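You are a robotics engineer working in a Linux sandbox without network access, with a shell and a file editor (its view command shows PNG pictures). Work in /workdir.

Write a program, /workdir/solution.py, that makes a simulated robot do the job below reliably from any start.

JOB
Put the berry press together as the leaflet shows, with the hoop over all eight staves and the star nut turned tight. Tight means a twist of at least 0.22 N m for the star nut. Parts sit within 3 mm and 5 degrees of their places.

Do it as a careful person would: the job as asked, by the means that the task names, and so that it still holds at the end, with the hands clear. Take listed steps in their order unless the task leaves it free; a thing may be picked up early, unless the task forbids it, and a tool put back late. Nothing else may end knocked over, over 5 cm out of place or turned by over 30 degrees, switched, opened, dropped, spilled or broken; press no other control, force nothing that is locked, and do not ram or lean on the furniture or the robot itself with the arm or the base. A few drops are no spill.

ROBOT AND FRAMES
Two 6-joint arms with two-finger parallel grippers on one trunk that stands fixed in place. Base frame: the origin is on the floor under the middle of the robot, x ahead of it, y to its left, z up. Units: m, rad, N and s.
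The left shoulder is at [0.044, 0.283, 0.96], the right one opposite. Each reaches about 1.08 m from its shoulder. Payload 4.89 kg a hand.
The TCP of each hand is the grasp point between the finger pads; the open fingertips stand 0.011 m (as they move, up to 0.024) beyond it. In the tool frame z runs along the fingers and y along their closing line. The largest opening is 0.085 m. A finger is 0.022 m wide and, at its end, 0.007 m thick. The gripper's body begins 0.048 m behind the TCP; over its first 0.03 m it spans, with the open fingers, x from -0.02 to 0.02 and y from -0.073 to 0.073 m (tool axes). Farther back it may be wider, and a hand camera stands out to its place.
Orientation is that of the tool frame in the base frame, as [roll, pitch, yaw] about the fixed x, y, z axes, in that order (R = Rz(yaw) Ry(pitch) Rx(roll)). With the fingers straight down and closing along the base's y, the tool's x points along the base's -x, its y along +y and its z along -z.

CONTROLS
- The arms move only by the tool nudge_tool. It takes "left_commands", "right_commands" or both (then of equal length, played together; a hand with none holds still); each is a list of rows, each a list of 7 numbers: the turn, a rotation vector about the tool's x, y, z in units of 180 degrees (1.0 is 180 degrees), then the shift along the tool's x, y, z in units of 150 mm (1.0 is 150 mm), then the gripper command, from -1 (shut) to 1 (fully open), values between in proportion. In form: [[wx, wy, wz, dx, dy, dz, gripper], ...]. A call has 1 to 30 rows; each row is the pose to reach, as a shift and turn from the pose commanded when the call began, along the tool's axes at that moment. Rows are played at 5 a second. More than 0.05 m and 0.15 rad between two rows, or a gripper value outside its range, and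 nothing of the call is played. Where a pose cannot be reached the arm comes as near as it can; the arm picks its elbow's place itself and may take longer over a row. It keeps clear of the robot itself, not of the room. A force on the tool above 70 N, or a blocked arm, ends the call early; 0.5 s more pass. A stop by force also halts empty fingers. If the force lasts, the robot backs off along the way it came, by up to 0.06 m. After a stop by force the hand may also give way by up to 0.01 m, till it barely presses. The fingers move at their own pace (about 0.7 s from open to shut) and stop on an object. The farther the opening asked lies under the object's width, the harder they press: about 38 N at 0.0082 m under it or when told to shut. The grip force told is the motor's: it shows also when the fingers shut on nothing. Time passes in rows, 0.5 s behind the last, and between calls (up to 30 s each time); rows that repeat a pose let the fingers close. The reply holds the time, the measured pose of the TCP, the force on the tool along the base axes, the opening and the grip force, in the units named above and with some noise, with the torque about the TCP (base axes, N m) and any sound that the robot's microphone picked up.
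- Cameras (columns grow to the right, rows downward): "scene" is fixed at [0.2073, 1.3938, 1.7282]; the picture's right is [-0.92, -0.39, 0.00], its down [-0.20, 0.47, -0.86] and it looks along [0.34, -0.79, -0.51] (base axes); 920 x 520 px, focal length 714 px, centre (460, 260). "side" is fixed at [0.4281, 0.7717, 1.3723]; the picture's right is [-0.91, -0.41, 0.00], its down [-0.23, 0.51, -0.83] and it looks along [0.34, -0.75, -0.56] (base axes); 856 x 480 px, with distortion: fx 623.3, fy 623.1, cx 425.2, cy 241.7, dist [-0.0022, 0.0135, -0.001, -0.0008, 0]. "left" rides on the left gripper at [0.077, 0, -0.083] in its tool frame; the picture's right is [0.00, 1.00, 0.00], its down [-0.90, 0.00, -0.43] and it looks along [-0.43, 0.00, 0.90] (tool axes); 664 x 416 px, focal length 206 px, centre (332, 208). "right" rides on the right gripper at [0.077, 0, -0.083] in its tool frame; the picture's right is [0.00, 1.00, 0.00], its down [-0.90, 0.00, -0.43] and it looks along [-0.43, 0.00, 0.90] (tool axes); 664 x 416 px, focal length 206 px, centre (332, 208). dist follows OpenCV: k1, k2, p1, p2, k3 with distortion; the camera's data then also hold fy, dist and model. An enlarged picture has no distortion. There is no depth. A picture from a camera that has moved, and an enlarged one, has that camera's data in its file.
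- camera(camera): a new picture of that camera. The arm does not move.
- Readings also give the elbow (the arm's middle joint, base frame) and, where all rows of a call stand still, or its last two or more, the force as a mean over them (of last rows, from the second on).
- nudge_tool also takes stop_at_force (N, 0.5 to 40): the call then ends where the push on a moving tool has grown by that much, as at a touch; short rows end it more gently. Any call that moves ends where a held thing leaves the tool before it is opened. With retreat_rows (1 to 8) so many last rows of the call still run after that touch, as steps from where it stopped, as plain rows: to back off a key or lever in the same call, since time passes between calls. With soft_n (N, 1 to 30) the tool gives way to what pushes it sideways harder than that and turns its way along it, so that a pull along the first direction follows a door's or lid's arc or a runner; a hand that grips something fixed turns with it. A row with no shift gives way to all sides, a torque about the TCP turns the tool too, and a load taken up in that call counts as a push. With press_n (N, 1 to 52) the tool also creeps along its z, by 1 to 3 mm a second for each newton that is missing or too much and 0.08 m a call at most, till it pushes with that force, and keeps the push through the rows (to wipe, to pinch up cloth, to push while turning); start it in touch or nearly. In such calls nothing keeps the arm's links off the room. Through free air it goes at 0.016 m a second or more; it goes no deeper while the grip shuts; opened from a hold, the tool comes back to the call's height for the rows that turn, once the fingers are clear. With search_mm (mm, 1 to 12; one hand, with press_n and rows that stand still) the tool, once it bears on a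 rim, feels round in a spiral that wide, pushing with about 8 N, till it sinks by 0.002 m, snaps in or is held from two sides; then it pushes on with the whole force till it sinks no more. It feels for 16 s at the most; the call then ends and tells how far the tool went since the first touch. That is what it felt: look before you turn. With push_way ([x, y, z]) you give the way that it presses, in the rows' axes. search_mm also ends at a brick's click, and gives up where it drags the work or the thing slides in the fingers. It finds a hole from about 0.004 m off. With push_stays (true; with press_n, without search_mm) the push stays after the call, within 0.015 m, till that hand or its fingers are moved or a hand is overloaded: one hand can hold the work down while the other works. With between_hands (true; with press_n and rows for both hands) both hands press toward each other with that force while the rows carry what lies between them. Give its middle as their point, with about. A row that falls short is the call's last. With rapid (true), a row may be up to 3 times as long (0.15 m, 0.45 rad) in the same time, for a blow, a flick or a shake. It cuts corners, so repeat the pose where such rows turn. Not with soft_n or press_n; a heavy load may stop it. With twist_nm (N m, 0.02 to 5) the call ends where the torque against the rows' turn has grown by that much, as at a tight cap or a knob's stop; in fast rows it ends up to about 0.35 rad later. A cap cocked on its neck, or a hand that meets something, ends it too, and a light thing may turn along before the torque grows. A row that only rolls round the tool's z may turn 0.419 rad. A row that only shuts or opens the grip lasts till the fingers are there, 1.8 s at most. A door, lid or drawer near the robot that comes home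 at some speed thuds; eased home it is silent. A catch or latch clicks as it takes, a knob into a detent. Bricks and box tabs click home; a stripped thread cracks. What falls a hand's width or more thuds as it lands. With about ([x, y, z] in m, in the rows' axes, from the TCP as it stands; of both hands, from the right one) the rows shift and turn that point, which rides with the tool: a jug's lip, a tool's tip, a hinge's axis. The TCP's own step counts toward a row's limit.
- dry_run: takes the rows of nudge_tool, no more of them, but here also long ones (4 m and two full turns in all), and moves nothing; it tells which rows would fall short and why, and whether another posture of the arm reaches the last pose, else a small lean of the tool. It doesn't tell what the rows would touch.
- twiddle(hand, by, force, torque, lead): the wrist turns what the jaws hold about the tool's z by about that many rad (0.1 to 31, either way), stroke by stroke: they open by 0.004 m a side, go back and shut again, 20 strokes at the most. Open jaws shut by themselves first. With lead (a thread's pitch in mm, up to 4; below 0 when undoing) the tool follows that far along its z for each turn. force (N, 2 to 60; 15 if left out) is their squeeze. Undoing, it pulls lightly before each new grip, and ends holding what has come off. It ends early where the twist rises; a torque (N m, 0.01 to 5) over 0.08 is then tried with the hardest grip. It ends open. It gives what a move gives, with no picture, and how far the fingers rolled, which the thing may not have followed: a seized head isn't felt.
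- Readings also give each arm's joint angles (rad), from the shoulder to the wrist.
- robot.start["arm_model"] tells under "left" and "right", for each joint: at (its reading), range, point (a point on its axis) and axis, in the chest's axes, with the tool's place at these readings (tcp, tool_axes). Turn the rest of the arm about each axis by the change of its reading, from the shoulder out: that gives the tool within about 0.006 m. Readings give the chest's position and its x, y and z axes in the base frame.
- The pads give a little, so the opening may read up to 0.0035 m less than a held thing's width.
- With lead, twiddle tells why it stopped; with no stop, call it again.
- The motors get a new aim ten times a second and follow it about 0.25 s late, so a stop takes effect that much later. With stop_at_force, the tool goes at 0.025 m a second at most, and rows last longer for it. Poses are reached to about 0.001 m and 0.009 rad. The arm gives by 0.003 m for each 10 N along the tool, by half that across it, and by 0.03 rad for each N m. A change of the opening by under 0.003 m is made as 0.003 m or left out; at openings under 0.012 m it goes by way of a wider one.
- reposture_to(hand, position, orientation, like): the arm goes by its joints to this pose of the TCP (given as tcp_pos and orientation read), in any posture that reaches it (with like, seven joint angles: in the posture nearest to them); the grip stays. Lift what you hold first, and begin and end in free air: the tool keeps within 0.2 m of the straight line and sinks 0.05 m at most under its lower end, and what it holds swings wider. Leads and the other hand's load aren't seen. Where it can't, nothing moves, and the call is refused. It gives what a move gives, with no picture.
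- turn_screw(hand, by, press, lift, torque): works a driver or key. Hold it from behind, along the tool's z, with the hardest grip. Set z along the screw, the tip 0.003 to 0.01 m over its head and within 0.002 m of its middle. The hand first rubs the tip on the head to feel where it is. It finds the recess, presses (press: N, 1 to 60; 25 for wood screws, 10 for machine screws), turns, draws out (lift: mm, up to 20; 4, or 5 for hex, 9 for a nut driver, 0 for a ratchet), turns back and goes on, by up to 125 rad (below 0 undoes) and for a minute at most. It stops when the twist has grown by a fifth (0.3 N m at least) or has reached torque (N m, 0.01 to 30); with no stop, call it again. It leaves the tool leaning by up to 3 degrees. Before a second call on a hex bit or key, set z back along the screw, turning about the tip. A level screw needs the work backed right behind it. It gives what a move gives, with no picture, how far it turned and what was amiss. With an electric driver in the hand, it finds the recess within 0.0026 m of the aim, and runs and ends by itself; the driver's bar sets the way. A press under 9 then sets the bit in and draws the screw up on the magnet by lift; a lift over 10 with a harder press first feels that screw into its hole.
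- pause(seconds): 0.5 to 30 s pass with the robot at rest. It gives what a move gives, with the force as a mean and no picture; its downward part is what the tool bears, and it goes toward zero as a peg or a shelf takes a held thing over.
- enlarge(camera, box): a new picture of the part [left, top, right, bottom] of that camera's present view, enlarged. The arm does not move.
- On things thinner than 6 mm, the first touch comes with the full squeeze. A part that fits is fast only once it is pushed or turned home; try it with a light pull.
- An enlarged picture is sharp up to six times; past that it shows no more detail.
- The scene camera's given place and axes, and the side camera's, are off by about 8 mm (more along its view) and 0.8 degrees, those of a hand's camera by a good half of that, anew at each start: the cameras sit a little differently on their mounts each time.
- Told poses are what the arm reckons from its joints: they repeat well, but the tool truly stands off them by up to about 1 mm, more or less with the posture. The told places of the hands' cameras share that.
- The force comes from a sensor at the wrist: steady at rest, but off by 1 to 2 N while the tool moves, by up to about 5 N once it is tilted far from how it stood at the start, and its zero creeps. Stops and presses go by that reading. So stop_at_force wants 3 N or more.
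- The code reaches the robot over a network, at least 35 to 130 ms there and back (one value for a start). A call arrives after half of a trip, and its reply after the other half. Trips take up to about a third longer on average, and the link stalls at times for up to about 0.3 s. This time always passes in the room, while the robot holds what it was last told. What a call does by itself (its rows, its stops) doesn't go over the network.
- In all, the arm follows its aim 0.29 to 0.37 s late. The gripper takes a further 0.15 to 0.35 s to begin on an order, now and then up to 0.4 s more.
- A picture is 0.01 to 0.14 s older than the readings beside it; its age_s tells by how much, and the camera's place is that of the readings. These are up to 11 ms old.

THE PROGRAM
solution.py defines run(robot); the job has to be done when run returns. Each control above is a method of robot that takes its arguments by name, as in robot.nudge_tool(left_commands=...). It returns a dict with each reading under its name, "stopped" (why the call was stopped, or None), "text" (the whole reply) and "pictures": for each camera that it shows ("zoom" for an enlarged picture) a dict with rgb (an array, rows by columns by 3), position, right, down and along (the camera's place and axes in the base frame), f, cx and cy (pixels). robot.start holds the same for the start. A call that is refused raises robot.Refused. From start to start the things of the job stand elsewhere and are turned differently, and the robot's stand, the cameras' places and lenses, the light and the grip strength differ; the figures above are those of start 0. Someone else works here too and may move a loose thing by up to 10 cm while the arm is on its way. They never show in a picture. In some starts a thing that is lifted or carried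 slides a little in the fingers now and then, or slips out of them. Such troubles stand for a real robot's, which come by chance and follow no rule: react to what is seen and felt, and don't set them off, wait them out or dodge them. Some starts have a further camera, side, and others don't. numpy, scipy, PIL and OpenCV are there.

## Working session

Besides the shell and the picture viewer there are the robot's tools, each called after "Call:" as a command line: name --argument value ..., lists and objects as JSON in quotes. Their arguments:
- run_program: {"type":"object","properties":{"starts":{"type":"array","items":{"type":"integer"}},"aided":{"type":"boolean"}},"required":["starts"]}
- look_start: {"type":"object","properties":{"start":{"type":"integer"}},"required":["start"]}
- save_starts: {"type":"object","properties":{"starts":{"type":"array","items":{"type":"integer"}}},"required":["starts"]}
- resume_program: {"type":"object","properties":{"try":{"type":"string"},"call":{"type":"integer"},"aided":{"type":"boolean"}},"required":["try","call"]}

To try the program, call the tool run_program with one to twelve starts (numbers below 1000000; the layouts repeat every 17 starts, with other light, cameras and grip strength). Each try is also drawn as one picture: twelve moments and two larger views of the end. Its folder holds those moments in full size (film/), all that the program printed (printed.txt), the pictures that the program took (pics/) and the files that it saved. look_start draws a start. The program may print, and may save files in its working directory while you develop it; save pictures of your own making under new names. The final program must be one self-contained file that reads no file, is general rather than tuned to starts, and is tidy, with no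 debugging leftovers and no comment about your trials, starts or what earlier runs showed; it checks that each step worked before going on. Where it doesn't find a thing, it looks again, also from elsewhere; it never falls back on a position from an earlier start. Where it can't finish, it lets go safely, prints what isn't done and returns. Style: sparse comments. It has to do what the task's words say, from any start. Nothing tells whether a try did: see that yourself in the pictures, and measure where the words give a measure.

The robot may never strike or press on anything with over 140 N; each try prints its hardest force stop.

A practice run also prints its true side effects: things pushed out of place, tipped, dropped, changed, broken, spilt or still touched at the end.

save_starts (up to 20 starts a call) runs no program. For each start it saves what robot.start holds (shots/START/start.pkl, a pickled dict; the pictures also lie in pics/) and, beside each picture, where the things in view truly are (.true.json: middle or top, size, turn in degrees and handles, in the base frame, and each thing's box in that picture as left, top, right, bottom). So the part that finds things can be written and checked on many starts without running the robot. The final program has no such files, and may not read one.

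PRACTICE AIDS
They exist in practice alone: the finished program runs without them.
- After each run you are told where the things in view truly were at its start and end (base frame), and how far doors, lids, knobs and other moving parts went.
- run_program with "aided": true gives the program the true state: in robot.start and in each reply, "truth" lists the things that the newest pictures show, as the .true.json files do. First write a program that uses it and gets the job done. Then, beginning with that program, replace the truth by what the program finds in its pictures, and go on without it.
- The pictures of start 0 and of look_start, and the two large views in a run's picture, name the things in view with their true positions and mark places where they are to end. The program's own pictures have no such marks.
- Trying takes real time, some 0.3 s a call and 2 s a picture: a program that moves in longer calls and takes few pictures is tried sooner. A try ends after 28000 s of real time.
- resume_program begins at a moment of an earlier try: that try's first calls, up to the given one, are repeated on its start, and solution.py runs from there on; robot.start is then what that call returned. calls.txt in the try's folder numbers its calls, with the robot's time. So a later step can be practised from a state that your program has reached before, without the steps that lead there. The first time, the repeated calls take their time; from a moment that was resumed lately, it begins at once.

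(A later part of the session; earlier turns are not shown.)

```bash
cd /workdir && cat src/3_vision.py
```

```text
# ------------------------------------------------------------------ vision

# An edge sample is a row: point, tangent, inward direction, kind of contrast.
BRIGHTER, REDDER, ANY = 0, 1, 2
CONTRAST = np.array([[1, 1, 1], [2, -1, -1], [0, 0, 0]], np.float32)


def segment(a, b, inward, contrast, count):
    a, b = np.array(a, float), np.array(b, float)
    t = (np.arange(count)[:, None] + 1) / (count + 1)
    return np.c_[a + (b - a) * t, np.tile(np.r_[(b - a) / norm(b - a), inward, contrast], (count, 1))]


def circle(radius, z, inward, contrast, count=60, first=0.0, last=2 * np.pi):
    angle = np.linspace(first, last, count, endpoint=False)
    c, s, o = np.cos(angle), np.sin(angle), np.zeros(count)
    return np.c_[radius * c, radius * s, o + z, -s, c, o, inward * c, inward * s, o, o + contrast]


def placed(edges, frame):
    return np.c_[frame.out(edges[:, :3]), edges[:, 3:6] @ frame.R.T, edges[:, 6:9] @ frame.R.T, edges[:, 9]]


def corners(centre, half):
    return np.asarray(centre) + np.array(list(itertools.product((-1, 1), repeat=3))) * half


class View:
    """A picture of a hand's camera, with the pose of the hand that took it."""

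    def __init__(self, picture, hand):
        self.hand, self.tool, self.width = hand, hand.tool, hand.width
        self.f, self.centre = picture['f'], np.array([picture['cx'], picture['cy']])
        self.rgb = cv2.GaussianBlur(picture['rgb'].astype(np.float32), (0, 0), 0.7)
        self.size = np.array(self.rgb.shape[1::-1])
        self.classes, self.screens = None, []

    @property
    def camera(self):
        return self.tool * self.hand.mount

    def pixels(self, points, camera=None):
        q = (camera or self.camera).into(points)
        return q[..., :2] / np.maximum(q[..., 2:], 1e-3) * self.f + self.centre

    def sample(self, image, uv, outside=cv2.BORDER_REPLICATE):
        uv = (uv - 0.5).clip(-9, 9999).astype(np.float32)
        return cv2.remap(image, uv[..., 0], uv[..., 1], cv2.INTER_LINEAR, borderMode=outside)

    def shows(self, points):
        """Which points are in the picture, and not behind the fingers or the screens (frame, boxes)."""
        uv = self.pixels(points)
        shown = (uv > 3).all(1) & (uv < self.size - 3).all(1)
        for frame, boxes in [(self.tool, gripper_boxes(self.width)), *self.screens]:
            eye = frame.into(self.camera.p)
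            ray = frame.into(points) - eye
            hits = (boxes[:, :, None] - eye) / np.where(abs(ray) < 1e-9, 1e-9, ray)
            enter, leave = hits.min(1).max(2), hits.max(1).min(2)
            shown &= ~((enter < leave) & (enter < 1) & (leave > 0)).any(0)
        return shown

    def rays(self):
        """The directions through every fourth pixel."""
        rows, columns = np.mgrid[2:self.size[1]:4, 2:self.size[0]:4]
        rays = np.stack([columns - self.centre[0], rows - self.centre[1], np.full(rows.shape, self.f)], -1)
        return (rays / np.linalg.norm(rays, axis=-1, keepdims=True)) @ self.camera.R.T

    def full_size(self, coarse):
        return cv2.resize(coarse.astype(np.float32), tuple(self.size.tolist()))

    def unhidden(self):
        """A mask of the pixels that the fingers leave free."""
        rays = self.rays()
        free = self.shows(self.camera.p + 0.25 * rays.reshape(-1, 3)).reshape(rays.shape[:2])
        return cv2.erode(self.full_size(free), np.ones((3, 3)))

    def colour(self, name):
        """A mask of the pixels of this colour, judged against the table's teal."""
        if self.classes is None:
            log = np.log(self.rgb + 4)
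            a, b, light = log[..., 0] - log[..., 1], log[..., 2] - log[..., 1], log[..., 1]
            teal = (a < -0.19) & (abs(b) < 0.25) & (light > 3.7)
            if teal.mean() > 0.03:
                self.hand.teal = [float(np.median(c[teal])) for c in (a, b, light)]
            a, b, light = (c - t for c, t in zip((a, b, light), self.hand.teal))
            hue, chroma = np.arctan2(b, a - 0.33) / DEG, np.hypot(a - 0.33, b)
            self.classes = {
                'table': (abs(a) < 0.16) & (abs(b) < 0.13),
                'red': (chroma > 0.2) & (hue > -28) & (hue < 25),
                'wood': (chroma > 0.17) & (hue > -64) & (hue <= -28),
                'brass': (chroma > 0.3) & (hue > -125) & (hue <= -64),
                'pale': (chroma < 0.16) & (light > -0.3),
                'black': (chroma < 0.17) & (light <= -0.3)}
        return self.classes[name].astype(np.float32)

    def share(self, name, points):
        """How much of what shows at these points has this colour."""
        points = points[self.shows(points)]
        if len(points) < 3:
            return np.nan
        return float(self.sample(self.colour(name), self.pixels(points)[None]).mean())

    def edges_near(self, edges, reach):
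        """For edge samples: the nearest strong edge, its normal, and a weight."""
        uv = self.pixels(edges[:, :3])
        along = self.pixels(edges[:, :3] + 1e-4 * edges[:, 3:6]) - uv
        along /= np.linalg.norm(along, axis=1)[:, None] + 1e-9
        normal = along[:, ::-1] * [-1, 1]
        normal[((self.pixels(edges[:, :3] + 1e-4 * edges[:, 6:9]) - uv) * normal).sum(1) < 0] *= -1
        steps = np.arange(-reach - 1.5, reach + 1.51, 0.5)
        profile = sum(self.sample(self.rgb, (uv + k * along)[:, None] + steps[:, None] * normal[:, None])
                      for k in (-2, -1, 0, 1, 2)) / 5
        slope, steps = profile[:, 2:] - profile[:, :-2], steps[1:-1]
        kind = edges[:, 9].astype(int)
        edge = np.where((kind == ANY)[:, None], 1.7 * np.linalg.norm(slope, axis=2),
                        (slope * CONTRAST[kind][:, None]).sum(2))
        inner = edge[:, 1:-1]
        peak = (inner >= edge[:, :-2]) & (inner > edge[:, 2:]) & (inner > 5)
        score = peak * np.sqrt(inner.clip(0)) * np.exp(-0.5 * (steps[1:-1] / reach) ** 2)
        row, best = np.arange(len(edges)), score.argmax(1) + 1
        a, b, c = (edge[row, best + k] for k in (-1, 0, 1))
        offset = steps[best] + (0.25 * (a - c) / np.minimum(a - 2 * b + c, -1e-6)).clip(-0.5, 0.5)
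        return uv + offset[:, None] * normal, normal, peak.any(1) * (b / 15).clip(0, 1)


def fit(views, model, frame, doubt, reaches=(3, 2, 1.2, 0.7, 0.5), calibrate=False, pivot=np.zeros(3)):
    """Fit model(eye in the thing's frame) -> edges to the views.

    doubt is the prior spread of the shifts and turns along the thing's own axes (about pivot),
    reaches (mm) how far edges are sought in each round. With calibrate, the camera's
    mount is fitted too. Returns the pose and the share of edges that agree with it.
    """
    hand, first = views[0].hand, frame
    spread = np.r_[doubt, [0.005] * 3 + [0.012] * 3 if calibrate else np.zeros(6)]
    free = np.flatnonzero(spread)
    x = np.zeros(12)
    x[6:] = np.r_[CAMERA.into(hand.mount.p), rotvec(CAMERA.R.T @ hand.mount.R)]

    def poses(x):
        return first * Frame(x[:3]).turned(x[3:6], pivot + x[:3]), CAMERA * Frame(x[6:9], turn(x[9:]))

    for reach in reaches:
        matches = []
        for view in views:
            edges = model(frame.into(view.camera.p))
            edges = edges[view.shows(frame.out(edges[:, :3]))]
            if len(edges) >= 12:
                scale = view.f * MM / np.median(view.camera.into(frame.out(edges[:, :3]))[:, 2])
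                found = view.edges_near(placed(edges, frame), max(reach * scale, 2))
                matches.append((view, edges[:, :3], scale, *found))
        if not matches:
            return frame, 0.0

        def misses(x):
            pose, mount = poses(x)
            return np.concatenate([((view.pixels(pose.out(points), view.tool * mount) - uv) * normal).sum(1) / scale
                                   for view, points, scale, uv, normal, _ in matches])

        strength = np.concatenate([m[5] for m in matches])
        for _ in range(5):
            miss = misses(x)
            slopes = np.array([(misses(x + 1e-5 * np.eye(12)[k]) - miss) / 1e-5 for k in free]).T
            weight = strength / (1 + (miss / (reach / 3)) ** 2) / 0.5 ** 2
            x[free] -= np.linalg.solve(slopes.T @ (slopes * weight[:, None]) + np.diag(spread[free] ** -2),
                                       slopes.T @ (weight * miss) + x[free] / spread[free] ** 2)
        frame, mount = poses(x)
        if calibrate:
            hand.mount = mount
    return frame, float(np.mean((abs(misses(x)) < 0.5) & (strength > 0)))


def best_fit(views, model, guesses, doubt, reaches, pivot=np.zeros(3)):
    """The best fit from several guesses; the first is kept unless another is clearly better."""
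    fits = [fit(views, model, guess, doubt, reaches, pivot=pivot) for guess in guesses]
    return fits[np.argmax([quality + 0.03 * (k == 0) for k, (_, quality) in enumerate(fits)])]


class Chart:
    """A view laid out on level planes, to look for shapes of known size."""

    def __init__(self, view, centre, half, cell=0.002):
        self.view, self.cell, self.free = view, cell, view.unhidden()
        steps = [c + np.arange(-half, half, cell) for c in centre[:2]]
        self.x, self.y = np.meshgrid(*steps, indexing='ij')

    def layer(self, colour, z):
        """The colour's mask (or, for None, what the view shows) on the plane at this height."""
        points = np.stack([self.x, self.y, np.full(self.x.shape, z)], -1)
        mask = self.free if colour is None else self.free * self.view.colour(colour)
        steep = np.hypot(self.x - self.view.camera.p[0], self.y - self.view.camera.p[1]) < 2.2 * (
            self.view.camera.p[2] - z)
        return steep * self.view.sample(mask, self.view.pixels(points), cv2.BORDER_CONSTANT)

    def offsets(self, size):
        steps = np.arange(-int(size / self.cell) - 1, int(size / self.cell) + 2) * self.cell
        return np.meshgrid(steps, steps, indexing='ij')

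    def mean(self, layer, shape):
        return cv2.filter2D(layer, -1, (shape / shape.sum()).astype(np.float32), borderType=cv2.BORDER_CONSTANT)

    def ring(self, layer, inner, outer):
        radius = np.hypot(*self.offsets(outer))
        return self.mean(layer, (radius >= inner) & (radius <= outer))

    def patch(self, layer, yaw, half_x, half_y, ahead=0.0, left=0.0):
        x, y = self.offsets(np.hypot(half_x + abs(ahead), half_y + abs(left)))
        c, s = np.cos(yaw), np.sin(yaw)
        inside = np.minimum(half_x - abs(c * x + s * y - ahead), half_y - abs(c * y - s * x - left))
        return self.mean(layer, (inside / self.cell + 0.5).clip(0, 1))

    def index(self, x, y):
        return abs(self.x[:, 0] - x).argmin(), abs(self.y[0] - y).argmin()

    def peaks(self, score, least, apart, most=4):
        found, score = [], cv2.GaussianBlur(score, (0, 0), 0.8)
        while len(found) < most and score.max() > least:
            at = np.unravel_index(score.argmax(), score.shape)
            near = np.hypot(self.x - self.x[at], self.y - self.y[at]) < apart
            top = near & (score > score[at] - 0.02)
            found.append((float(score[at]), self.x[top].mean(), self.y[top].mean()))
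            score[near] = 0
        return found


class Evidence:
    """What views show of a part's colour that the known things do not account for."""

    def __init__(self, views, kind, table, blocks, alike):
        """blocks: all the known things; alike: those among them of the part's colour."""
        self.kind, self.table, self.maps = kind, table, []
        self.middle, self.skin = kind.height / 2 * UP, kind.skin()
        for view in views:
            rays = view.rays()
            depth = np.full(rays.shape[:2] + (1,), 0.05)
            for _ in range(25):
                ends = np.concatenate([view.camera.p + depth * rays, 0 * depth], -1)[..., None, :]
                gap = clearance(ends, [level_block(table), *blocks])
                depth += gap[..., None]
            known, same = (view.full_size(cv2.dilate(np.float32(clearance(ends, group) < gap + 0.001), None))
                           for group in (blocks, alike))
            own, bare = view.colour(kind.colour), view.colour('table')
            counted, surely_bare = known.copy(), cv2.findNonZero(cv2.erode(bare, None, iterations=2))
            if surely_bare is not None:
                cv2.fillConvexPoly(counted, cv2.convexHull(surely_bare), 1)
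            value = own * (1 - 0.95 * same) - (1 - own) * np.maximum(bare, 0.7 * known)
            value = cv2.GaussianBlur(value * counted * view.unhidden(), (0, 0), 0.004 * view.f)
            self.maps.append((view, value, view.full_size(depth)))

    def at(self, points):
        """For each view: the evidence at the points, and the directions to its camera."""
        for view, value, depth in self.maps:
            uv, ray = view.pixels(points), view.camera.p - points
            far = np.linalg.norm(ray, axis=-1)
            in_front = far < view.sample(depth, uv) + 0.006
            yield view.sample(value, uv, cv2.BORDER_CONSTANT) * in_front, ray / far[..., None]

    def spots(self, centre, half):
        """The likeliest places above the table, the best first."""
        steps = np.arange(-half, half, 0.006)
        grid = np.stack(np.meshgrid(centre[0] + steps, centre[1] + steps,
                                    self.table + np.arange(0.003, 0.22, 0.006)), -1)
        values = [value for value, _ in self.at(grid.reshape(len(steps), -1, 3))]
        volume = (np.mean(values, 0) + np.min(values, 0)).clip(0).reshape(grid.shape[:3])
        volume, found = gaussian_filter(volume, 2.5, mode='nearest'), []
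        while len(found) < 3 and volume.max() > 0.1:
            found.append(grid.reshape(-1, 3)[volume.argmax()])
            volume[np.linalg.norm(grid - found[-1], axis=-1) < 0.08] = 0
        return found

    def support(self, middles, axes):
        """How far the views bear out the part in these poses; about 1 if it shows in full."""
        points = np.einsum('nij,mj->nmi', axes, self.skin[:, :3] - self.middle) + middles[:, None]
        normals = np.einsum('nij,mj->nmi', axes, self.skin[:, 3:])
        area = np.mean([(value * (normals * ray).sum(-1).clip(0)).sum(1) for value, ray in self.at(points)], 0)
        low = points[..., 2].min(1) - self.table
        return 4 * area / np.linalg.norm(self.skin[:, 3:], axis=1).sum() + np.minimum(50 * low, -0.5 * low)

    def poses(self, spot, count=4000):
        """The best supported poses near the spot, by a random search that narrows down."""
        dice = np.random.default_rng(0)
        middles = spot + dice.normal(0, 0.012 + 0.4 * abs(self.skin[:, :3] - self.middle).max(), (count, 3))
        axes, tries = Rotation.from_quat(dice.normal(0, 1, (count, 4))).as_matrix(), 1
        for keep, spread in zip((300, 200, 120, 80, 60, 40, 30, 30, 12), (10, 7, 5, 4, 3, 2, 1.5, 1, 0)):
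            score = self.support(middles, axes)
            best = score.reshape(-1, tries).argmax(1) + np.arange(0, len(score), tries)
            best, tries = best[np.argsort(-score[best])[:keep]], count // keep
            noise = dice.normal(0, spread * MM, (keep * tries, 6))
            noise[::tries] = 0
            middles = middles[best].repeat(tries, 0) + noise[:, :3]
            axes = turn(noise[:, 3:] / 0.025) @ axes[best].repeat(tries, 0)
        return [Frame(p - R @ self.middle, R) for p, R in zip(middles[::tries], axes[::tries])]

    def measure(self, guesses):
        """Fit the edges from each guess: the best pose, or None if it does not convince."""
        doubt = [0.003] * 3 + [0.1, 0.1, 0.1 * (self.kind.symmetry < 36)]
        frames, qualities = zip(*(fit([view for view, *_ in self.maps], self.kind.edges, guess, doubt,
                                      (4, 2.5, 1.5, 1, 0.7), pivot=self.middle) for guess in guesses))
        scores = qualities + self.support(np.array([frame.out(self.middle) for frame in frames]),
                                          np.array([frame.R for frame in frames]))
        best = scores.argmax()
        return frames[best] if qualities[best] > 0.4 and scores[best] > 0.75 else None
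```

```bash
cd /workdir && cat src/4_parts.py
```

```text
# ------------------------------------------------------------------ the parts

PAN_FLOOR, SOCKET_TOP, SPINDLE_TOP = 0.040, 0.058, 0.198
SOCKET_RADIUS, RACK_FLOOR, RACK_TOP = 0.0559, 0.005, 0.025


class Thing:
    """A part and where it is believed to be."""

    def __init__(self, kind, frame, score=1.0):
        self.kind, self.frame, self.score, self.seated = kind, frame, score, False

    def blocks(self):
        if self.frame.tilt < 5 * DEG:
            return self.kind.blocks(self.frame)
        return [Block(x, y, z + radius, radius)
                for (x, y, z), radius in zip(self.frame.out(self.kind.balls[:, :3]), self.kind.balls[:, 3])]

    def outline(self):
        return self.frame.out(self.kind.outline)


def likes(frame, symmetry):
    """The poses that a part of this symmetry cannot be told from."""
    return [frame * upright([0, 0, 0], 2 * np.pi * k / symmetry) for k in range(symmetry)]


def flipped(frame, kind):
    return frame * Frame(kind.height * UP, np.diag([1, -1, -1]))


class Pan:
    """Its origin is on the table under the spindle; the spout points along -x."""

    name, colour = 'press pan', 'red'

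    def __init__(self):
        z = SOCKET_TOP
        socket = [segment([0.0641, -0.021, z], [0.0641, 0.021, z], [-1, 0, 0], BRIGHTER, 10),
                  segment([0.0601, -0.018, z], [0.0601, 0.018, z], [1, 0, 0], BRIGHTER, 10),
                  segment([0.0516, -0.013, z], [0.0516, 0.013, z], [-1, 0, 0], BRIGHTER, 7),
                  segment([0.0485, -0.013, z], [0.0485, 0.013, z], [1, 0, 0], BRIGHTER, 7)]
        for s in (-1, 1):
            socket += [segment([0.054, s * 0.02125, z], [0.064, s * 0.02125, z], [0, -s, 0], BRIGHTER, 3),
                       segment([0.051, s * 0.01815, z], [0.060, s * 0.01815, z], [0, s, 0], BRIGHTER, 3)]
        arc = (120, -165 * DEG, 165 * DEG)
        self.rim = circle(0.0895, 0.0542, -1, REDDER, *arc)
        self.walls = np.vstack([self.rim, circle(0.0864, 0.0542, 1, BRIGHTER, *arc)]
                               + [placed(np.vstack(socket), upright([0, 0, 0], k * np.pi / 4)) for k in range(8)])
        self.outline = circle(0.095, 0.054, 1, ANY, 16)[:, :3]

    def edges(self, eye):
        return self.walls

    def blocks(self, frame):
        x, y, z = frame.p
        return [Block(x, y, z + PAN_FLOOR, 0.09), Block(x, y, z + SOCKET_TOP, 0.09, bore=0.048),
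                Block(x, y, z + SPINDLE_TOP, 0.006),
                Block(*frame.out([-0.1, 0, 0])[:2], z + 0.054, 0.002, 0.012, 0.018, frame.yaw)]

    def spot(self, chart, heights):
        """The best place for a red disc of the pan's size, and its score."""
        best = (0.0, None)
        for z in heights:
            red = chart.layer('red', z + 0.054)
            score = chart.ring(red, 0.02, 0.088) - chart.ring(red, 0.092, 0.105)
            for value, x, y in chart.peaks(score, best[0], 0.15, 1):
                best = (value, np.array([x, y, z]))
        return best

    def measure(self, views, frame, height_doubt):
        """Fit the pan from a rough pose."""
        frame, _ = fit(views, lambda eye: self.rim, frame, [0.01, 0.01, height_doubt, 0, 0, 0], (10, 6, 3, 1.5))
        guesses = [upright(frame.p, frame.yaw + k * 5 * DEG) for k in sorted(range(-4, 5), key=abs)]
        return best_fit(views, self.edges, guesses, [0.002] * 3 + [0, 0, 0.05], (2, 1.2, 0.7))


class Stave:
    """Its origin is the middle of its foot; x runs through its thickness."""

    name, colour, symmetry, reversible = 'oak stave', 'wood', 2, True
    half = np.array([0.004, 0.018, 0.045])
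    radius, height, width, play, level, lean = 0.018, 0.090, 0.008, 0.014, 0.082, 30 * DEG
    outline = corners(0.045 * UP, half + 0.004)
    boxes = outline[None, [0, -1]] * 0.5 + corners(0.045 * UP, half)[None, [0, -1]] * 0.5
    balls = np.array([(0, y, z, 0.005) for y in (-0.013, 0, 0.013) for z in np.linspace(0.005, 0.085, 9)])

    def edges(self, eye):
        middle, rounding, edges = self.half[2] * UP, 0.001, []
        for k, count in enumerate((7, 14, 24)):
            along = np.eye(3)[k]
            for signs in itertools.product((-1, 1), repeat=2):
                out = np.insert(signs, k, 0)
                facing = (out * (eye - middle) > self.half).sum()
                if facing:
                    core = middle + out * (self.half - rounding)
                    normal = out if facing == 2 else np.cross(along, eye - core)
                    point = core + rounding * np.sign(normal @ out) * normal / norm(normal)
                    edges.append(segment(point - along * self.half, point + along * self.half, -out, ANY, count))
        return np.vstack(edges)

    def skin(self):
        """Patches of the surface: middle, and normal times area."""
        counts, patches = np.array([2, 6, 12]), []
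        for cell in itertools.product(*map(range, counts)):
            middle = ((np.array(cell) * 2 + 1) / counts - 1) * self.half
            size = 2 * self.half / counts
            for k, sign in itertools.product(range(3), (-1, 1)):
                if sign * middle[k] + size[k] > self.half[k]:
                    out = sign * np.eye(3)[k]
                    patches.append(np.r_[middle + out * size / 2 + self.half * UP, out * size.prod() / size])
        return np.array(patches)

    def above_rack(self, eye):
        edges = self.edges(eye)
        return edges[edges[:, 2] > RACK_TOP + 0.005]

    def blocks(self, frame):
        x, y, z = frame.p
        return [Block(x, y, z + self.height, 0, 0.004, 0.018, frame.yaw)]

    def holds(self, lean):
        return [pinch(self.level * UP, tool_axes(np.pi / 2, lean), self.width)]

    def pinches(self):
        """All the ways to pinch it: point, closing line, width."""
        return [(z * UP, sign * np.eye(3)[k], 2 * self.half[k])
                for z in (0.012, 0.045, 0.078) for k in (0, 1) for sign in (-1, 1)]

    def contains(self, points):
        return (abs(points - self.half * UP) < self.half).all(-1)

    def spots(self, charts, table):
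        """Places where all charts show wood over a standing stave's whole height."""
        hull = np.mean([chart.layer('wood', table + z) for chart in charts
                        for z in np.linspace(0.03, 0.092, 6)], 0) ** 4
        chart, yaws = charts[0], np.arange(0, np.pi, 7.5 * DEG)
        scores = np.array([chart.patch(hull, yaw, 0.004, 0.018) * 1.5 - chart.patch(hull, yaw, 0.012, 0.026) * 1.5
                           for yaw in yaws])
        return [upright([x, y, table + RACK_FLOOR], yaws[scores.argmax(0)[chart.index(x, y)]])
                for _, x, y in chart.peaks(scores.max(0), 0.25, 0.03, 8)]


class Disc:
    """A kind of round part. Its origin is the middle of its underside.

    tiers: (radius, bottom, top) from below; face: (inner, outer, height) of its widest top face;
    hold: (distance from the axis, height, width) of the pinch.
    """

    def __init__(self, name, colour, tiers, bore, face, hold, lean, count=1, lobes=0):
        self.name, self.colour, self.count = name, colour, count
        self.lobes, self.symmetry = lobes, lobes or 36
        self.tiers, self.face = np.array(tiers) * MM, np.array(face) * MM
        self.bore, self.lean = bore * MM, lean * DEG
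        self.offset, self.level, self.width = np.array(hold) * MM
        self.play, self.rounding, self.reversible = 0.018, 0.001, len(tiers) == 1 and not self.offset
        self.spread = circle(self.face[:2].mean(), self.face[2], 1, ANY, 16)[:, :3]
        self.radius, self.height = self.tiers[:, 0].max(), self.tiers[-1, 2]
        self.outline = np.vstack([circle(radius + 0.004, z, 1, ANY, 12)[:, :3]
                                  for radius, *levels in self.tiers for z in levels])
        balls = []
        for radius, bottom, top in self.tiers:
            size = max(min(top - bottom, radius) / 2, 0.003)
            for z in np.linspace(bottom + size, top - size, max(1, int((top - bottom) / size / 2))):
                balls += [(*p, size) for p in circle(radius - size, z, 1, ANY, 8 + int(radius / 0.004))[:, :3]]
        self.balls = np.array(balls)
        self.boxes = np.array([[[-r * a, -r * b, bottom], [r * a, r * b, top]] for r, bottom, top in self.tiers
                               for a, b in ((1, 0.4), (0.75, 0.75), (0.4, 1))])
        if self.offset:
            self.boxes = self.balls[:, None, :3] + self.balls[:, None, 3:] * [[-0.9], [0.9]]

    def edges(self, eye):
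        way, away = np.arctan2(eye[1], eye[0]), np.hypot(*eye[:2])
        edges = [self.lip(eye, self.bore, self.height, -1, 1)]
        for radius, bottom, top in self.tiers:
            edges += [self.lip(eye, radius, top, 1, 1), self.lip(eye, radius, bottom, 1, -1)]
            if away > 1.5 * radius and top - bottom > 0.005:
                for normal in heading(way - np.arccos(radius / away)), heading(way + np.arccos(radius / away)):
                    edges.append(segment(radius * normal + (bottom + MM) * UP, radius * normal + (top - MM) * UP,
                                         -normal, ANY, int((top - bottom) / 0.001)))
        edges = np.vstack(edges)
        ray = eye - edges[:, :3]
        steps = np.arange(0.002, 0.08, 0.002)[:, None, None] * ray / np.linalg.norm(ray, axis=1)[:, None]
        edges = edges[~self.contains(edges[:, :3] + steps, 0.001).any(0)]
        if self.lobes:
            x, y = edges[:, :2].T
            bump = np.sin(self.lobes * np.arctan2(y, x)).clip(0) * (np.hypot(x, y) > 0.9 * self.radius)
            edges[:, :2] *= 1 + 0.058 * bump[:, None]
        return edges

    def lip(self, eye, radius, z, outward, upward):
        """A rounded circular edge, where it is an outline or lies between two faces that show."""
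        edges = circle(radius - outward * self.rounding, z - upward * self.rounding, -outward, ANY,
                       int(24 + radius / MM))
        side, ray = -edges[:, 6:9], eye - edges[:, :3]
        facing = np.c_[(side * ray).sum(1), upward * ray[:, 2]]
        normal = np.where((facing > 0).all(1)[:, None], 1.0, abs(facing[:, ::-1]))
        normal *= self.rounding / np.linalg.norm(normal, axis=1)[:, None]
        edges[:, :3] += normal[:, :1] * side + normal[:, 1:] * upward * UP
        return edges[(facing > 0).any(1)]

    def skin(self):
        """Patches of the surface: middle, and normal times area."""
        profile = np.array([(self.bore, 0), *((r, z) for r, *levels in self.tiers for z in levels),
                            (self.bore, self.height)])
        size, patches = self.radius / 4 if self.bore < 0.02 else 0.009, []
        for a, b in zip(profile, profile[1:]):
            rings = max(1, round(norm(b - a) / size * 1.5))
            for radius, z in a + (b - a) * (np.arange(rings)[:, None] + 0.5) / rings:
                ring = circle(radius, z, 1, ANY, int(2 * np.pi * radius / size) + 1)
                normal = (b - a)[1] * ring[:, 6:9] - (b - a)[0] * UP
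                patches.append(np.c_[ring[:, :3], normal / rings * 2 * np.pi * radius / len(ring)])
        return np.vstack(patches)

    def blocks(self, frame):
        return [Block(*frame.p[:2], frame.p[2] + top, radius, bore=self.bore) for radius, _, top in self.tiers]

    def holds(self, lean):
        return [pinch(np.array([0, side, self.level]), tool_axes(0, lean), self.width)
                for side in {self.offset, -self.offset}]

    def pinches(self):
        """All the ways to pinch it: point, closing line, width."""
        found = []
        for (radius, bottom, top), k in itertools.product(self.tiers, range(12)):
            out, level = heading(k * 30 * DEG), (bottom + top) / 2 * UP
            if radius < 0.03:
                found.append((level, out, 2 * radius))
            else:
                found += [(level + (radius - 0.01) * out, sign * UP, top - bottom) for sign in (-1, 1)]
            if self.offset:
                found += [(level + self.offset * out, sign * out, self.width) for sign in (-1, 1)]
        return found

    def contains(self, points, inset=0.0):
        away, z = np.hypot(points[..., 0], points[..., 1]), points[..., 2]
        return (away > self.bore + inset) & np.any([(away < radius - inset) & (z > bottom) & (z < top - inset)
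                                                    for radius, bottom, top in self.tiers], 0)

    def spots(self, chart, table):
        """Where the chart shows something like this part standing on the table."""
        inner, outer, z = self.face
        own, known = chart.layer(self.colour, table + z), chart.layer(None, table + z)
        face = chart.ring(own, inner, outer - 0.001)
        around = (outer + 0.002, outer + 0.022)
        bare = chart.ring(chart.layer('table', table + z), *around) / (chart.ring(known, *around) + 0.05)
        score = (face - chart.ring(own, outer + 0.002, outer + 0.009)) * (bare / 0.4).clip(0, 1)
        if self.bore > 0.02:
            score *= 1 - chart.ring(own, 0, inner - 0.005)
        return [(value, upright([x, y, table])) for value, x, y in chart.peaks(score, 0.4, 1.5 * outer)]


PAN, STAVE = Pan(), Stave()
DRAIN = Disc('drain plate', 'pale', [(47, 0, 3), (11.3, 3, 21.5)], 6.5, (14, 47, 3), (0, 21, 22), 40)
HOOP = Disc('hoop', 'pale', [(69.1, 0, 20)], 50.4, (51, 69, 20), (59.2, 16.5, 20), 30)
PLATE = Disc('pressing plate', 'red', [(47, 0, 10), (14, 10, 62)], 6.5, (0, 47, 10), (0, 55, 28), 30)
BLOCK = Disc('oak block', 'wood', [(24.85, 0, 20)], 6.5, (8, 25, 20), (0, 16.5, 50), 30, count=2)
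COLLAR = Disc('thrust collar', 'brass', [(16.9, 0, 16)], 6.5, (8, 17, 16), (0, 16, 34), 25)
NUT = Disc('star nut', 'black', [(12, 0, 12), (25.4, 12, 24)], 6.6, (8, 25, 24), (0, 21, 52), 25, lobes=6)
DISCS = (DRAIN, HOOP, PLATE, BLOCK, COLLAR, NUT)


def rack_blocks(staves):
    """The rack's base and pockets, from the poses of the staves in it."""
    base = upright(np.mean([stave.p for stave in staves], 0), staves[0].yaw)
    half_x, half_y, _ = abs(base.into([stave.p for stave in staves])).max(0) + 0.028
    return [Block(*base.p, 0, half_x, half_y, base.yaw)] + [
        Block(*stave.p[:2], stave.p[2] + RACK_TOP - RACK_FLOOR, 0.005, 0.004, 0.018, stave.yaw) for stave in staves]


def leaflet_blocks(chart, table):
    """The leaflet as steps, from the line where it stands on the table."""
    bare, pale = chart.layer('table', table), chart.layer('pale', table)
    best = (0.0, None)
    for yaw in np.arange(-40, 41, 2.5) * DEG:
        score = (chart.patch(bare - pale, yaw, 0.01, 0.21, -0.01) + 2 * chart.patch(pale - bare, yaw, 0.01, 0.21, 0.01)
                 + sum(chart.patch(bare, yaw, 0.01, 0.02, 0.0, side) for side in (-0.235, 0.235)) / 4)
        for value, x, y in chart.peaks(score, best[0], 0.1, 1):
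            best = (value, upright([x, y, table], yaw))
    value, foot = best
    if value < 2:
        return []
    return [Block(*foot.out([0.1 + 0.025 * k, 0, 0])[:2], table + 0.047 * (k + 1), 0, 0.1, 0.215, foot.yaw)
            for k in range(6)]
```

```bash
cd /workdir && cat src/5_cell.py
```

```text
# ------------------------------------------------------------------ the workplace

class Cell:
    """What is known of the table, and the ways to look at it."""

    def __init__(self, robot):
        self.hands = [Hand(robot, 'left'), Hand(robot, 'right')]
        self.pan, self.things, self.fixtures, self.spaces = None, [], [], []
        self.floor = 0.0

    @property
    def table(self):
        return self.pan.frame.p[2]

    def obstacles(self, *without):
        without += tuple(hand.held for hand in self.hands)
        return self.fixtures + [b for thing in self.things if thing not in without for b in thing.blocks()]

    def blocks(self, *without):
        """The obstacles, and the level that the hands keep above."""
        return [level_block(self.floor), *self.obstacles(*without)]

    def loose(self, kind):
        return [thing for thing in self.things if thing.kind is kind and not thing.seated]

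    def seated(self, kind):
        return [thing for thing in self.things if thing.kind is kind and thing.seated]

    def nearest_first(self, point):
        return sorted(self.hands, key=lambda hand: norm(hand.base - point))

    # -------------------------------------------------------------- free moves

    def travel(self, hand, goal):
        """Move through free air; False if there is no way."""
        path = hand.route(goal, self.blocks())
        if path is not None and not hand.follow(path):
            raise Mishap(f'the {hand.name} arm stopped on its way')
        return path is not None

    def park(self, hand):
        place = hand.base + [0.36, 0.14 * hand.side, 0.16]
        return norm(hand.aim.p - place) < 0.01 or self.travel(
            hand, Frame(place, tool_axes(hand.bearing(place), 10 * DEG)))

    def go(self, hand, goal):
        for other in self.hands:
            if other is not hand and not self.park(other):
                raise Mishap(f'the {other.name} hand cannot get out of the way')
        return self.travel(hand, goal)

    def vantage(self, hand, target, side=0.0, slant=20.0, distance=0.3):
        """Aim the camera at the target, from as near to this side, slant and distance as it can."""
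        grid = np.array(list(itertools.product(range(-5, 6), range(-2, 8), range(-1, 4))))
        yaw = hand.bearing(target) + (side + 15 * grid[:, 0]) * DEG
        tilt = (slant + 5 * grid[:, 1]) * DEG
        ray = np.c_[np.sin(tilt) * np.cos(yaw), np.sin(tilt) * np.sin(yaw), -np.cos(tilt)]
        axes = tool_axes(yaw, tilt - 8 * DEG)
        places = target - (distance + 0.03 * grid[:, 2:]) * ray - axes @ CAMERA.p
        spare, gap = hand.room(np.c_[places, yaw, tilt - 8 * DEG, 0 * yaw], self.blocks())
        usable = [k for k in np.argsort((grid ** 2).sum(1)) if spare[k] > 0.01 and gap[k] > 0.03]
        return any(self.go(hand, Frame(places[k], axes[k])) for k in usable[:3])

    def views_of(self, target, slant, distance, around=None):
        """Pictures of the target from three sides, all by one hand."""
        for hand in self.nearest_first(target):
            views = [hand.look(around) for side in (55, 0, -60) if self.vantage(hand, target, side, slant, distance)]
            if len(views) > 1:
                return views
        return []

    def screen(self, view, thing):
        """Tell the view which other parts may hide this one."""
        view.screens = [(other.frame, other.kind.boxes) for other in self.things
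                        if other not in (thing, self.pan) and norm(other.frame.p - thing.frame.p) < 0.25]
        return view

    # -------------------------------------------------------------- the first look round

    def survey(self):
        self.pan = Thing(PAN, self.find_pan())
        self.things, self.fixtures, self.spaces, overviews = [self.pan], [], [], []
        for hand in self.hands:
            if not self.vantage(hand, self.pan.frame.p + [-0.08, 0.17 * hand.side, 0], 10 * hand.side, 25, 0.48):
                raise Mishap(f'the {hand.name} hand cannot look over the table')
            overviews.append(hand.look())
            if not self.fixtures:
                self.fixtures = leaflet_blocks(Chart(overviews[-1], self.pan.frame.p + [0.15, 0, 0], 0.5, 0.005),
                                               self.table)
            self.floor = self.table + 0.1
            self.calibrate(hand)
        if not any(self.find_staves(view) for view in overviews):
            raise Mishap('the eight staves were not found')
        self.floor = self.table
        for view in overviews:
            chart = self.scan(view, self.pan.frame.p + [0, 0.25 * view.hand.side, 0], 0.36)
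            bare = chart.ring(chart.layer('table', self.table), 0, 0.075)[::15, ::15] > 0.98
            self.spaces += list(zip(chart.x[::15, ::15][bare], chart.y[::15, ::15][bare]))

    def find_pan(self):
        for hand, ahead in itertools.product(self.hands, (0.45, 0.35, 0.6)):
            place = hand.base + [ahead, -0.08 * hand.side, 0.18]
            if not self.go(hand, Frame(place, tool_axes(-0.3 * hand.side, 20 * DEG))):
                continue
            score, spot = PAN.spot(Chart(hand.look(), [0.7, 0], 0.5, 0.005), np.arange(0.55, 0.95, 0.01))
            if score < 0.5:
                continue
            self.floor = spot[2] + SPINDLE_TOP
            if not self.vantage(hand, spot + SOCKET_TOP * UP, slant=10, distance=0.33):
                continue
            chart = Chart(hand.look(), spot, 0.2)
            score, spot = PAN.spot(chart, spot[2] + np.arange(-0.06, 0.061, 0.005))
            if score < 0.6:
                continue
            offsets = chart.x - spot[0] + 1j * (chart.y - spot[1])
            spout = (chart.layer('red', spot[2] + 0.05) * offsets)[abs(abs(offsets) - 0.106) < 0.006].sum()
            frame = upright(spot, np.angle(-spout))
            frame, quality = PAN.measure([hand.look(frame.out(PAN.outline))], frame, 0.02)
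            if quality > 0.65:
                return frame
        raise Mishap('the press pan was not found')

    def calibrate(self, hand):
        """Measure the pan and the camera's mount together."""
        stands = ((0, -70, 40, 0.22), (0.11, 0, 10, 0.25), (0, 0, 50, 0.2), (-0.11, 0, 10, 0.25), (0, 70, 40, 0.22))
        views = [hand.look(self.pan.outline()) for aside, *stand in stands
                 if self.vantage(hand, self.pan.frame.p + [0, aside, SOCKET_TOP], *stand)]
        if len(views) > 2:
            frame, _ = fit(views, lambda eye: PAN.rim, self.pan.frame, [0.01] * 3 + [0] * 3, (12, 6, 3, 1.5), True)
            frame, quality = fit(views, PAN.edges, frame, [0.01] * 3 + [0, 0, 0.05], (2, 1.2, 0.7, 0.5), True)
            if quality > 0.75:
                self.pan.frame = frame
                return
        hand.mount = CAMERA
        raise Mishap(f'the {hand.name} camera could not be calibrated')

    def find_staves(self, overview):
        chart = Chart(overview, self.pan.frame.p, 0.45, 0.005)
        wood = chart.ring(chart.layer('wood', self.table + 0.06), 0, 0.09)
        for _, x, y in chart.peaks(wood * chart.ring(chart.layer('table', self.table), 0.14, 0.18), 0.01, 0.15, 2):
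            centre = np.array([x, y, self.table + 0.05])
            views = self.views_of(centre, 20, 0.3, corners(centre, [0.11, 0.09, 0.045]))
            spots = STAVE.spots([Chart(view, centre, 0.16) for view in views], self.table) if views else []
            if len(spots) == 8:
                staves = [Thing(STAVE, frame) for frame in spots]
                self.things += staves
                for stave in staves:
                    stave.frame, _ = fit([self.screen(view, stave) for view in views], STAVE.above_rack,
                                         stave.frame, [0.003, 0.003, 0.0003, 0, 0, 0.1])
                self.fixtures += rack_blocks([stave.frame for stave in staves])
                return True
        return False

    def scan(self, view, centre, half):
        """Bring the places of the round parts that stand on the table up to date with this view."""
        chart, taken = Chart(view, centre, half), self.fixtures + self.pan.blocks()
        for kind in DISCS:
            seen = [Thing(kind, frame, score) for score, frame in kind.spots(chart, self.table)
                    if clearance(np.array([[*frame.p, 0.8 * kind.radius]]), taken) > 0]
            for old in self.loose(kind):
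                again = [new for new in seen if norm(new.frame.p - old.frame.p) < kind.radius]
                covered = abs(old.frame.p - centre)[:2].max() < half - kind.radius
                if again or (covered and view.share('table', old.frame.out(kind.spread)) > 0.8):
                    self.things.remove(old)
            self.things += seen
            for surplus in sorted(self.loose(kind), key=lambda t: -t.score)[kind.count - len(self.seated(kind)):]:
                self.things.remove(surplus)
        return chart

    # -------------------------------------------------------------- finding things again

    def locate(self, kind):
        """Measure a round part of this kind that stands on the table; None if none is near its known place."""
        for _ in range(3):
            if not self.loose(kind):
                break
            centre = max(self.loose(kind), key=lambda t: t.score).frame.p
            hand = next((h for h in self.nearest_first(centre) if self.vantage(h, centre, 0, 20, 0.27)), None)
            if hand is None:
                break
            self.scan(hand.look(), centre, 0.2)
            thing = min(self.loose(kind), key=lambda t: norm(t.frame.p - centre), default=None)
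            if thing and norm(thing.frame.p - centre) < 0.06:
                view = self.screen(hand.look(thing.outline()), thing)
                guesses = likes(thing.frame, 4 * kind.lobes)[:4] or [thing.frame]
                doubt = [0.005, 0.005, 0.0003, 0, 0, 0.02 * kind.lobes]
                thing.frame, quality = best_fit([view], kind.edges, guesses, doubt, (6, 3, 2, 1.2, 0.7))
                if quality > 0.45:
                    return thing
                self.things.remove(thing)
        return None

    def evidence(self, views, kind):
        alike = [block for thing in self.things if thing.kind.colour == kind.colour for block in thing.blocks()]
        if kind.colour in ('pale', 'black'):
            alike += self.fixtures
        return Evidence(views, kind, self.table, self.obstacles(), alike)

    def search(self, kind, near, seat):
        """Find one more part of this kind, which may lie in any pose."""
        sweep = [self.pan.frame.p + [x, y, 0] for x in (-0.05, 0.2) for y in (0, 0.35, -0.35)]
        for centre in [np.r_[near[:2], self.table], *sorted(sweep, key=lambda place: norm(place - near))]:
            wide = self.views_of(centre, 25, 0.42)
            spots = self.evidence(wide, kind).spots(centre, 0.3) if wide else []
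            for spot in spots + [seat.out(kind.height / 2 * UP)] * (norm(centre[:2] - seat.p[:2]) < 0.15):
                thing = Thing(kind, Frame(spot))
                views = self.views_of(spot, 25, 0.28, corners(spot, [0.09, 0.09, 0.05]))
                if not views:
                    continue
                evidence = self.evidence(views, kind)
                guesses = [pose for place in evidence.spots(spot, 0.08)[:1] for pose in evidence.poses(place)]
                for view in views:
                    self.screen(view, thing)
                frame = evidence.measure([*guesses, seat])
                if frame:
                    thing.frame = flipped(frame, kind) if kind.reversible and frame.tilt > np.pi / 2 else frame
                    self.things.append(thing)
                    return thing
        raise Trouble(f'the {kind.name} was not found')

    def shift_pan(self, frame):
        change = frame * self.pan.frame.inverse()
        for thing in self.things:
            if thing is self.pan or thing.seated:
                thing.frame = change * thing.frame

    def check_pan(self):
        """Measure the pan anew, in case it was nudged or moved."""
        top = self.pan.frame.out(SOCKET_TOP * UP)
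        views = [self.screen(view, self.pan) for view in self.views_of(top, 35, 0.36, corners(top, [0.11, 0.11, 0]))]
        frame, quality = PAN.measure(views, self.pan.frame, 0.0005) if views else (None, 0)
        self.shift_pan(frame if quality > 0.55 else self.find_pan())
        self.floor = self.table
```

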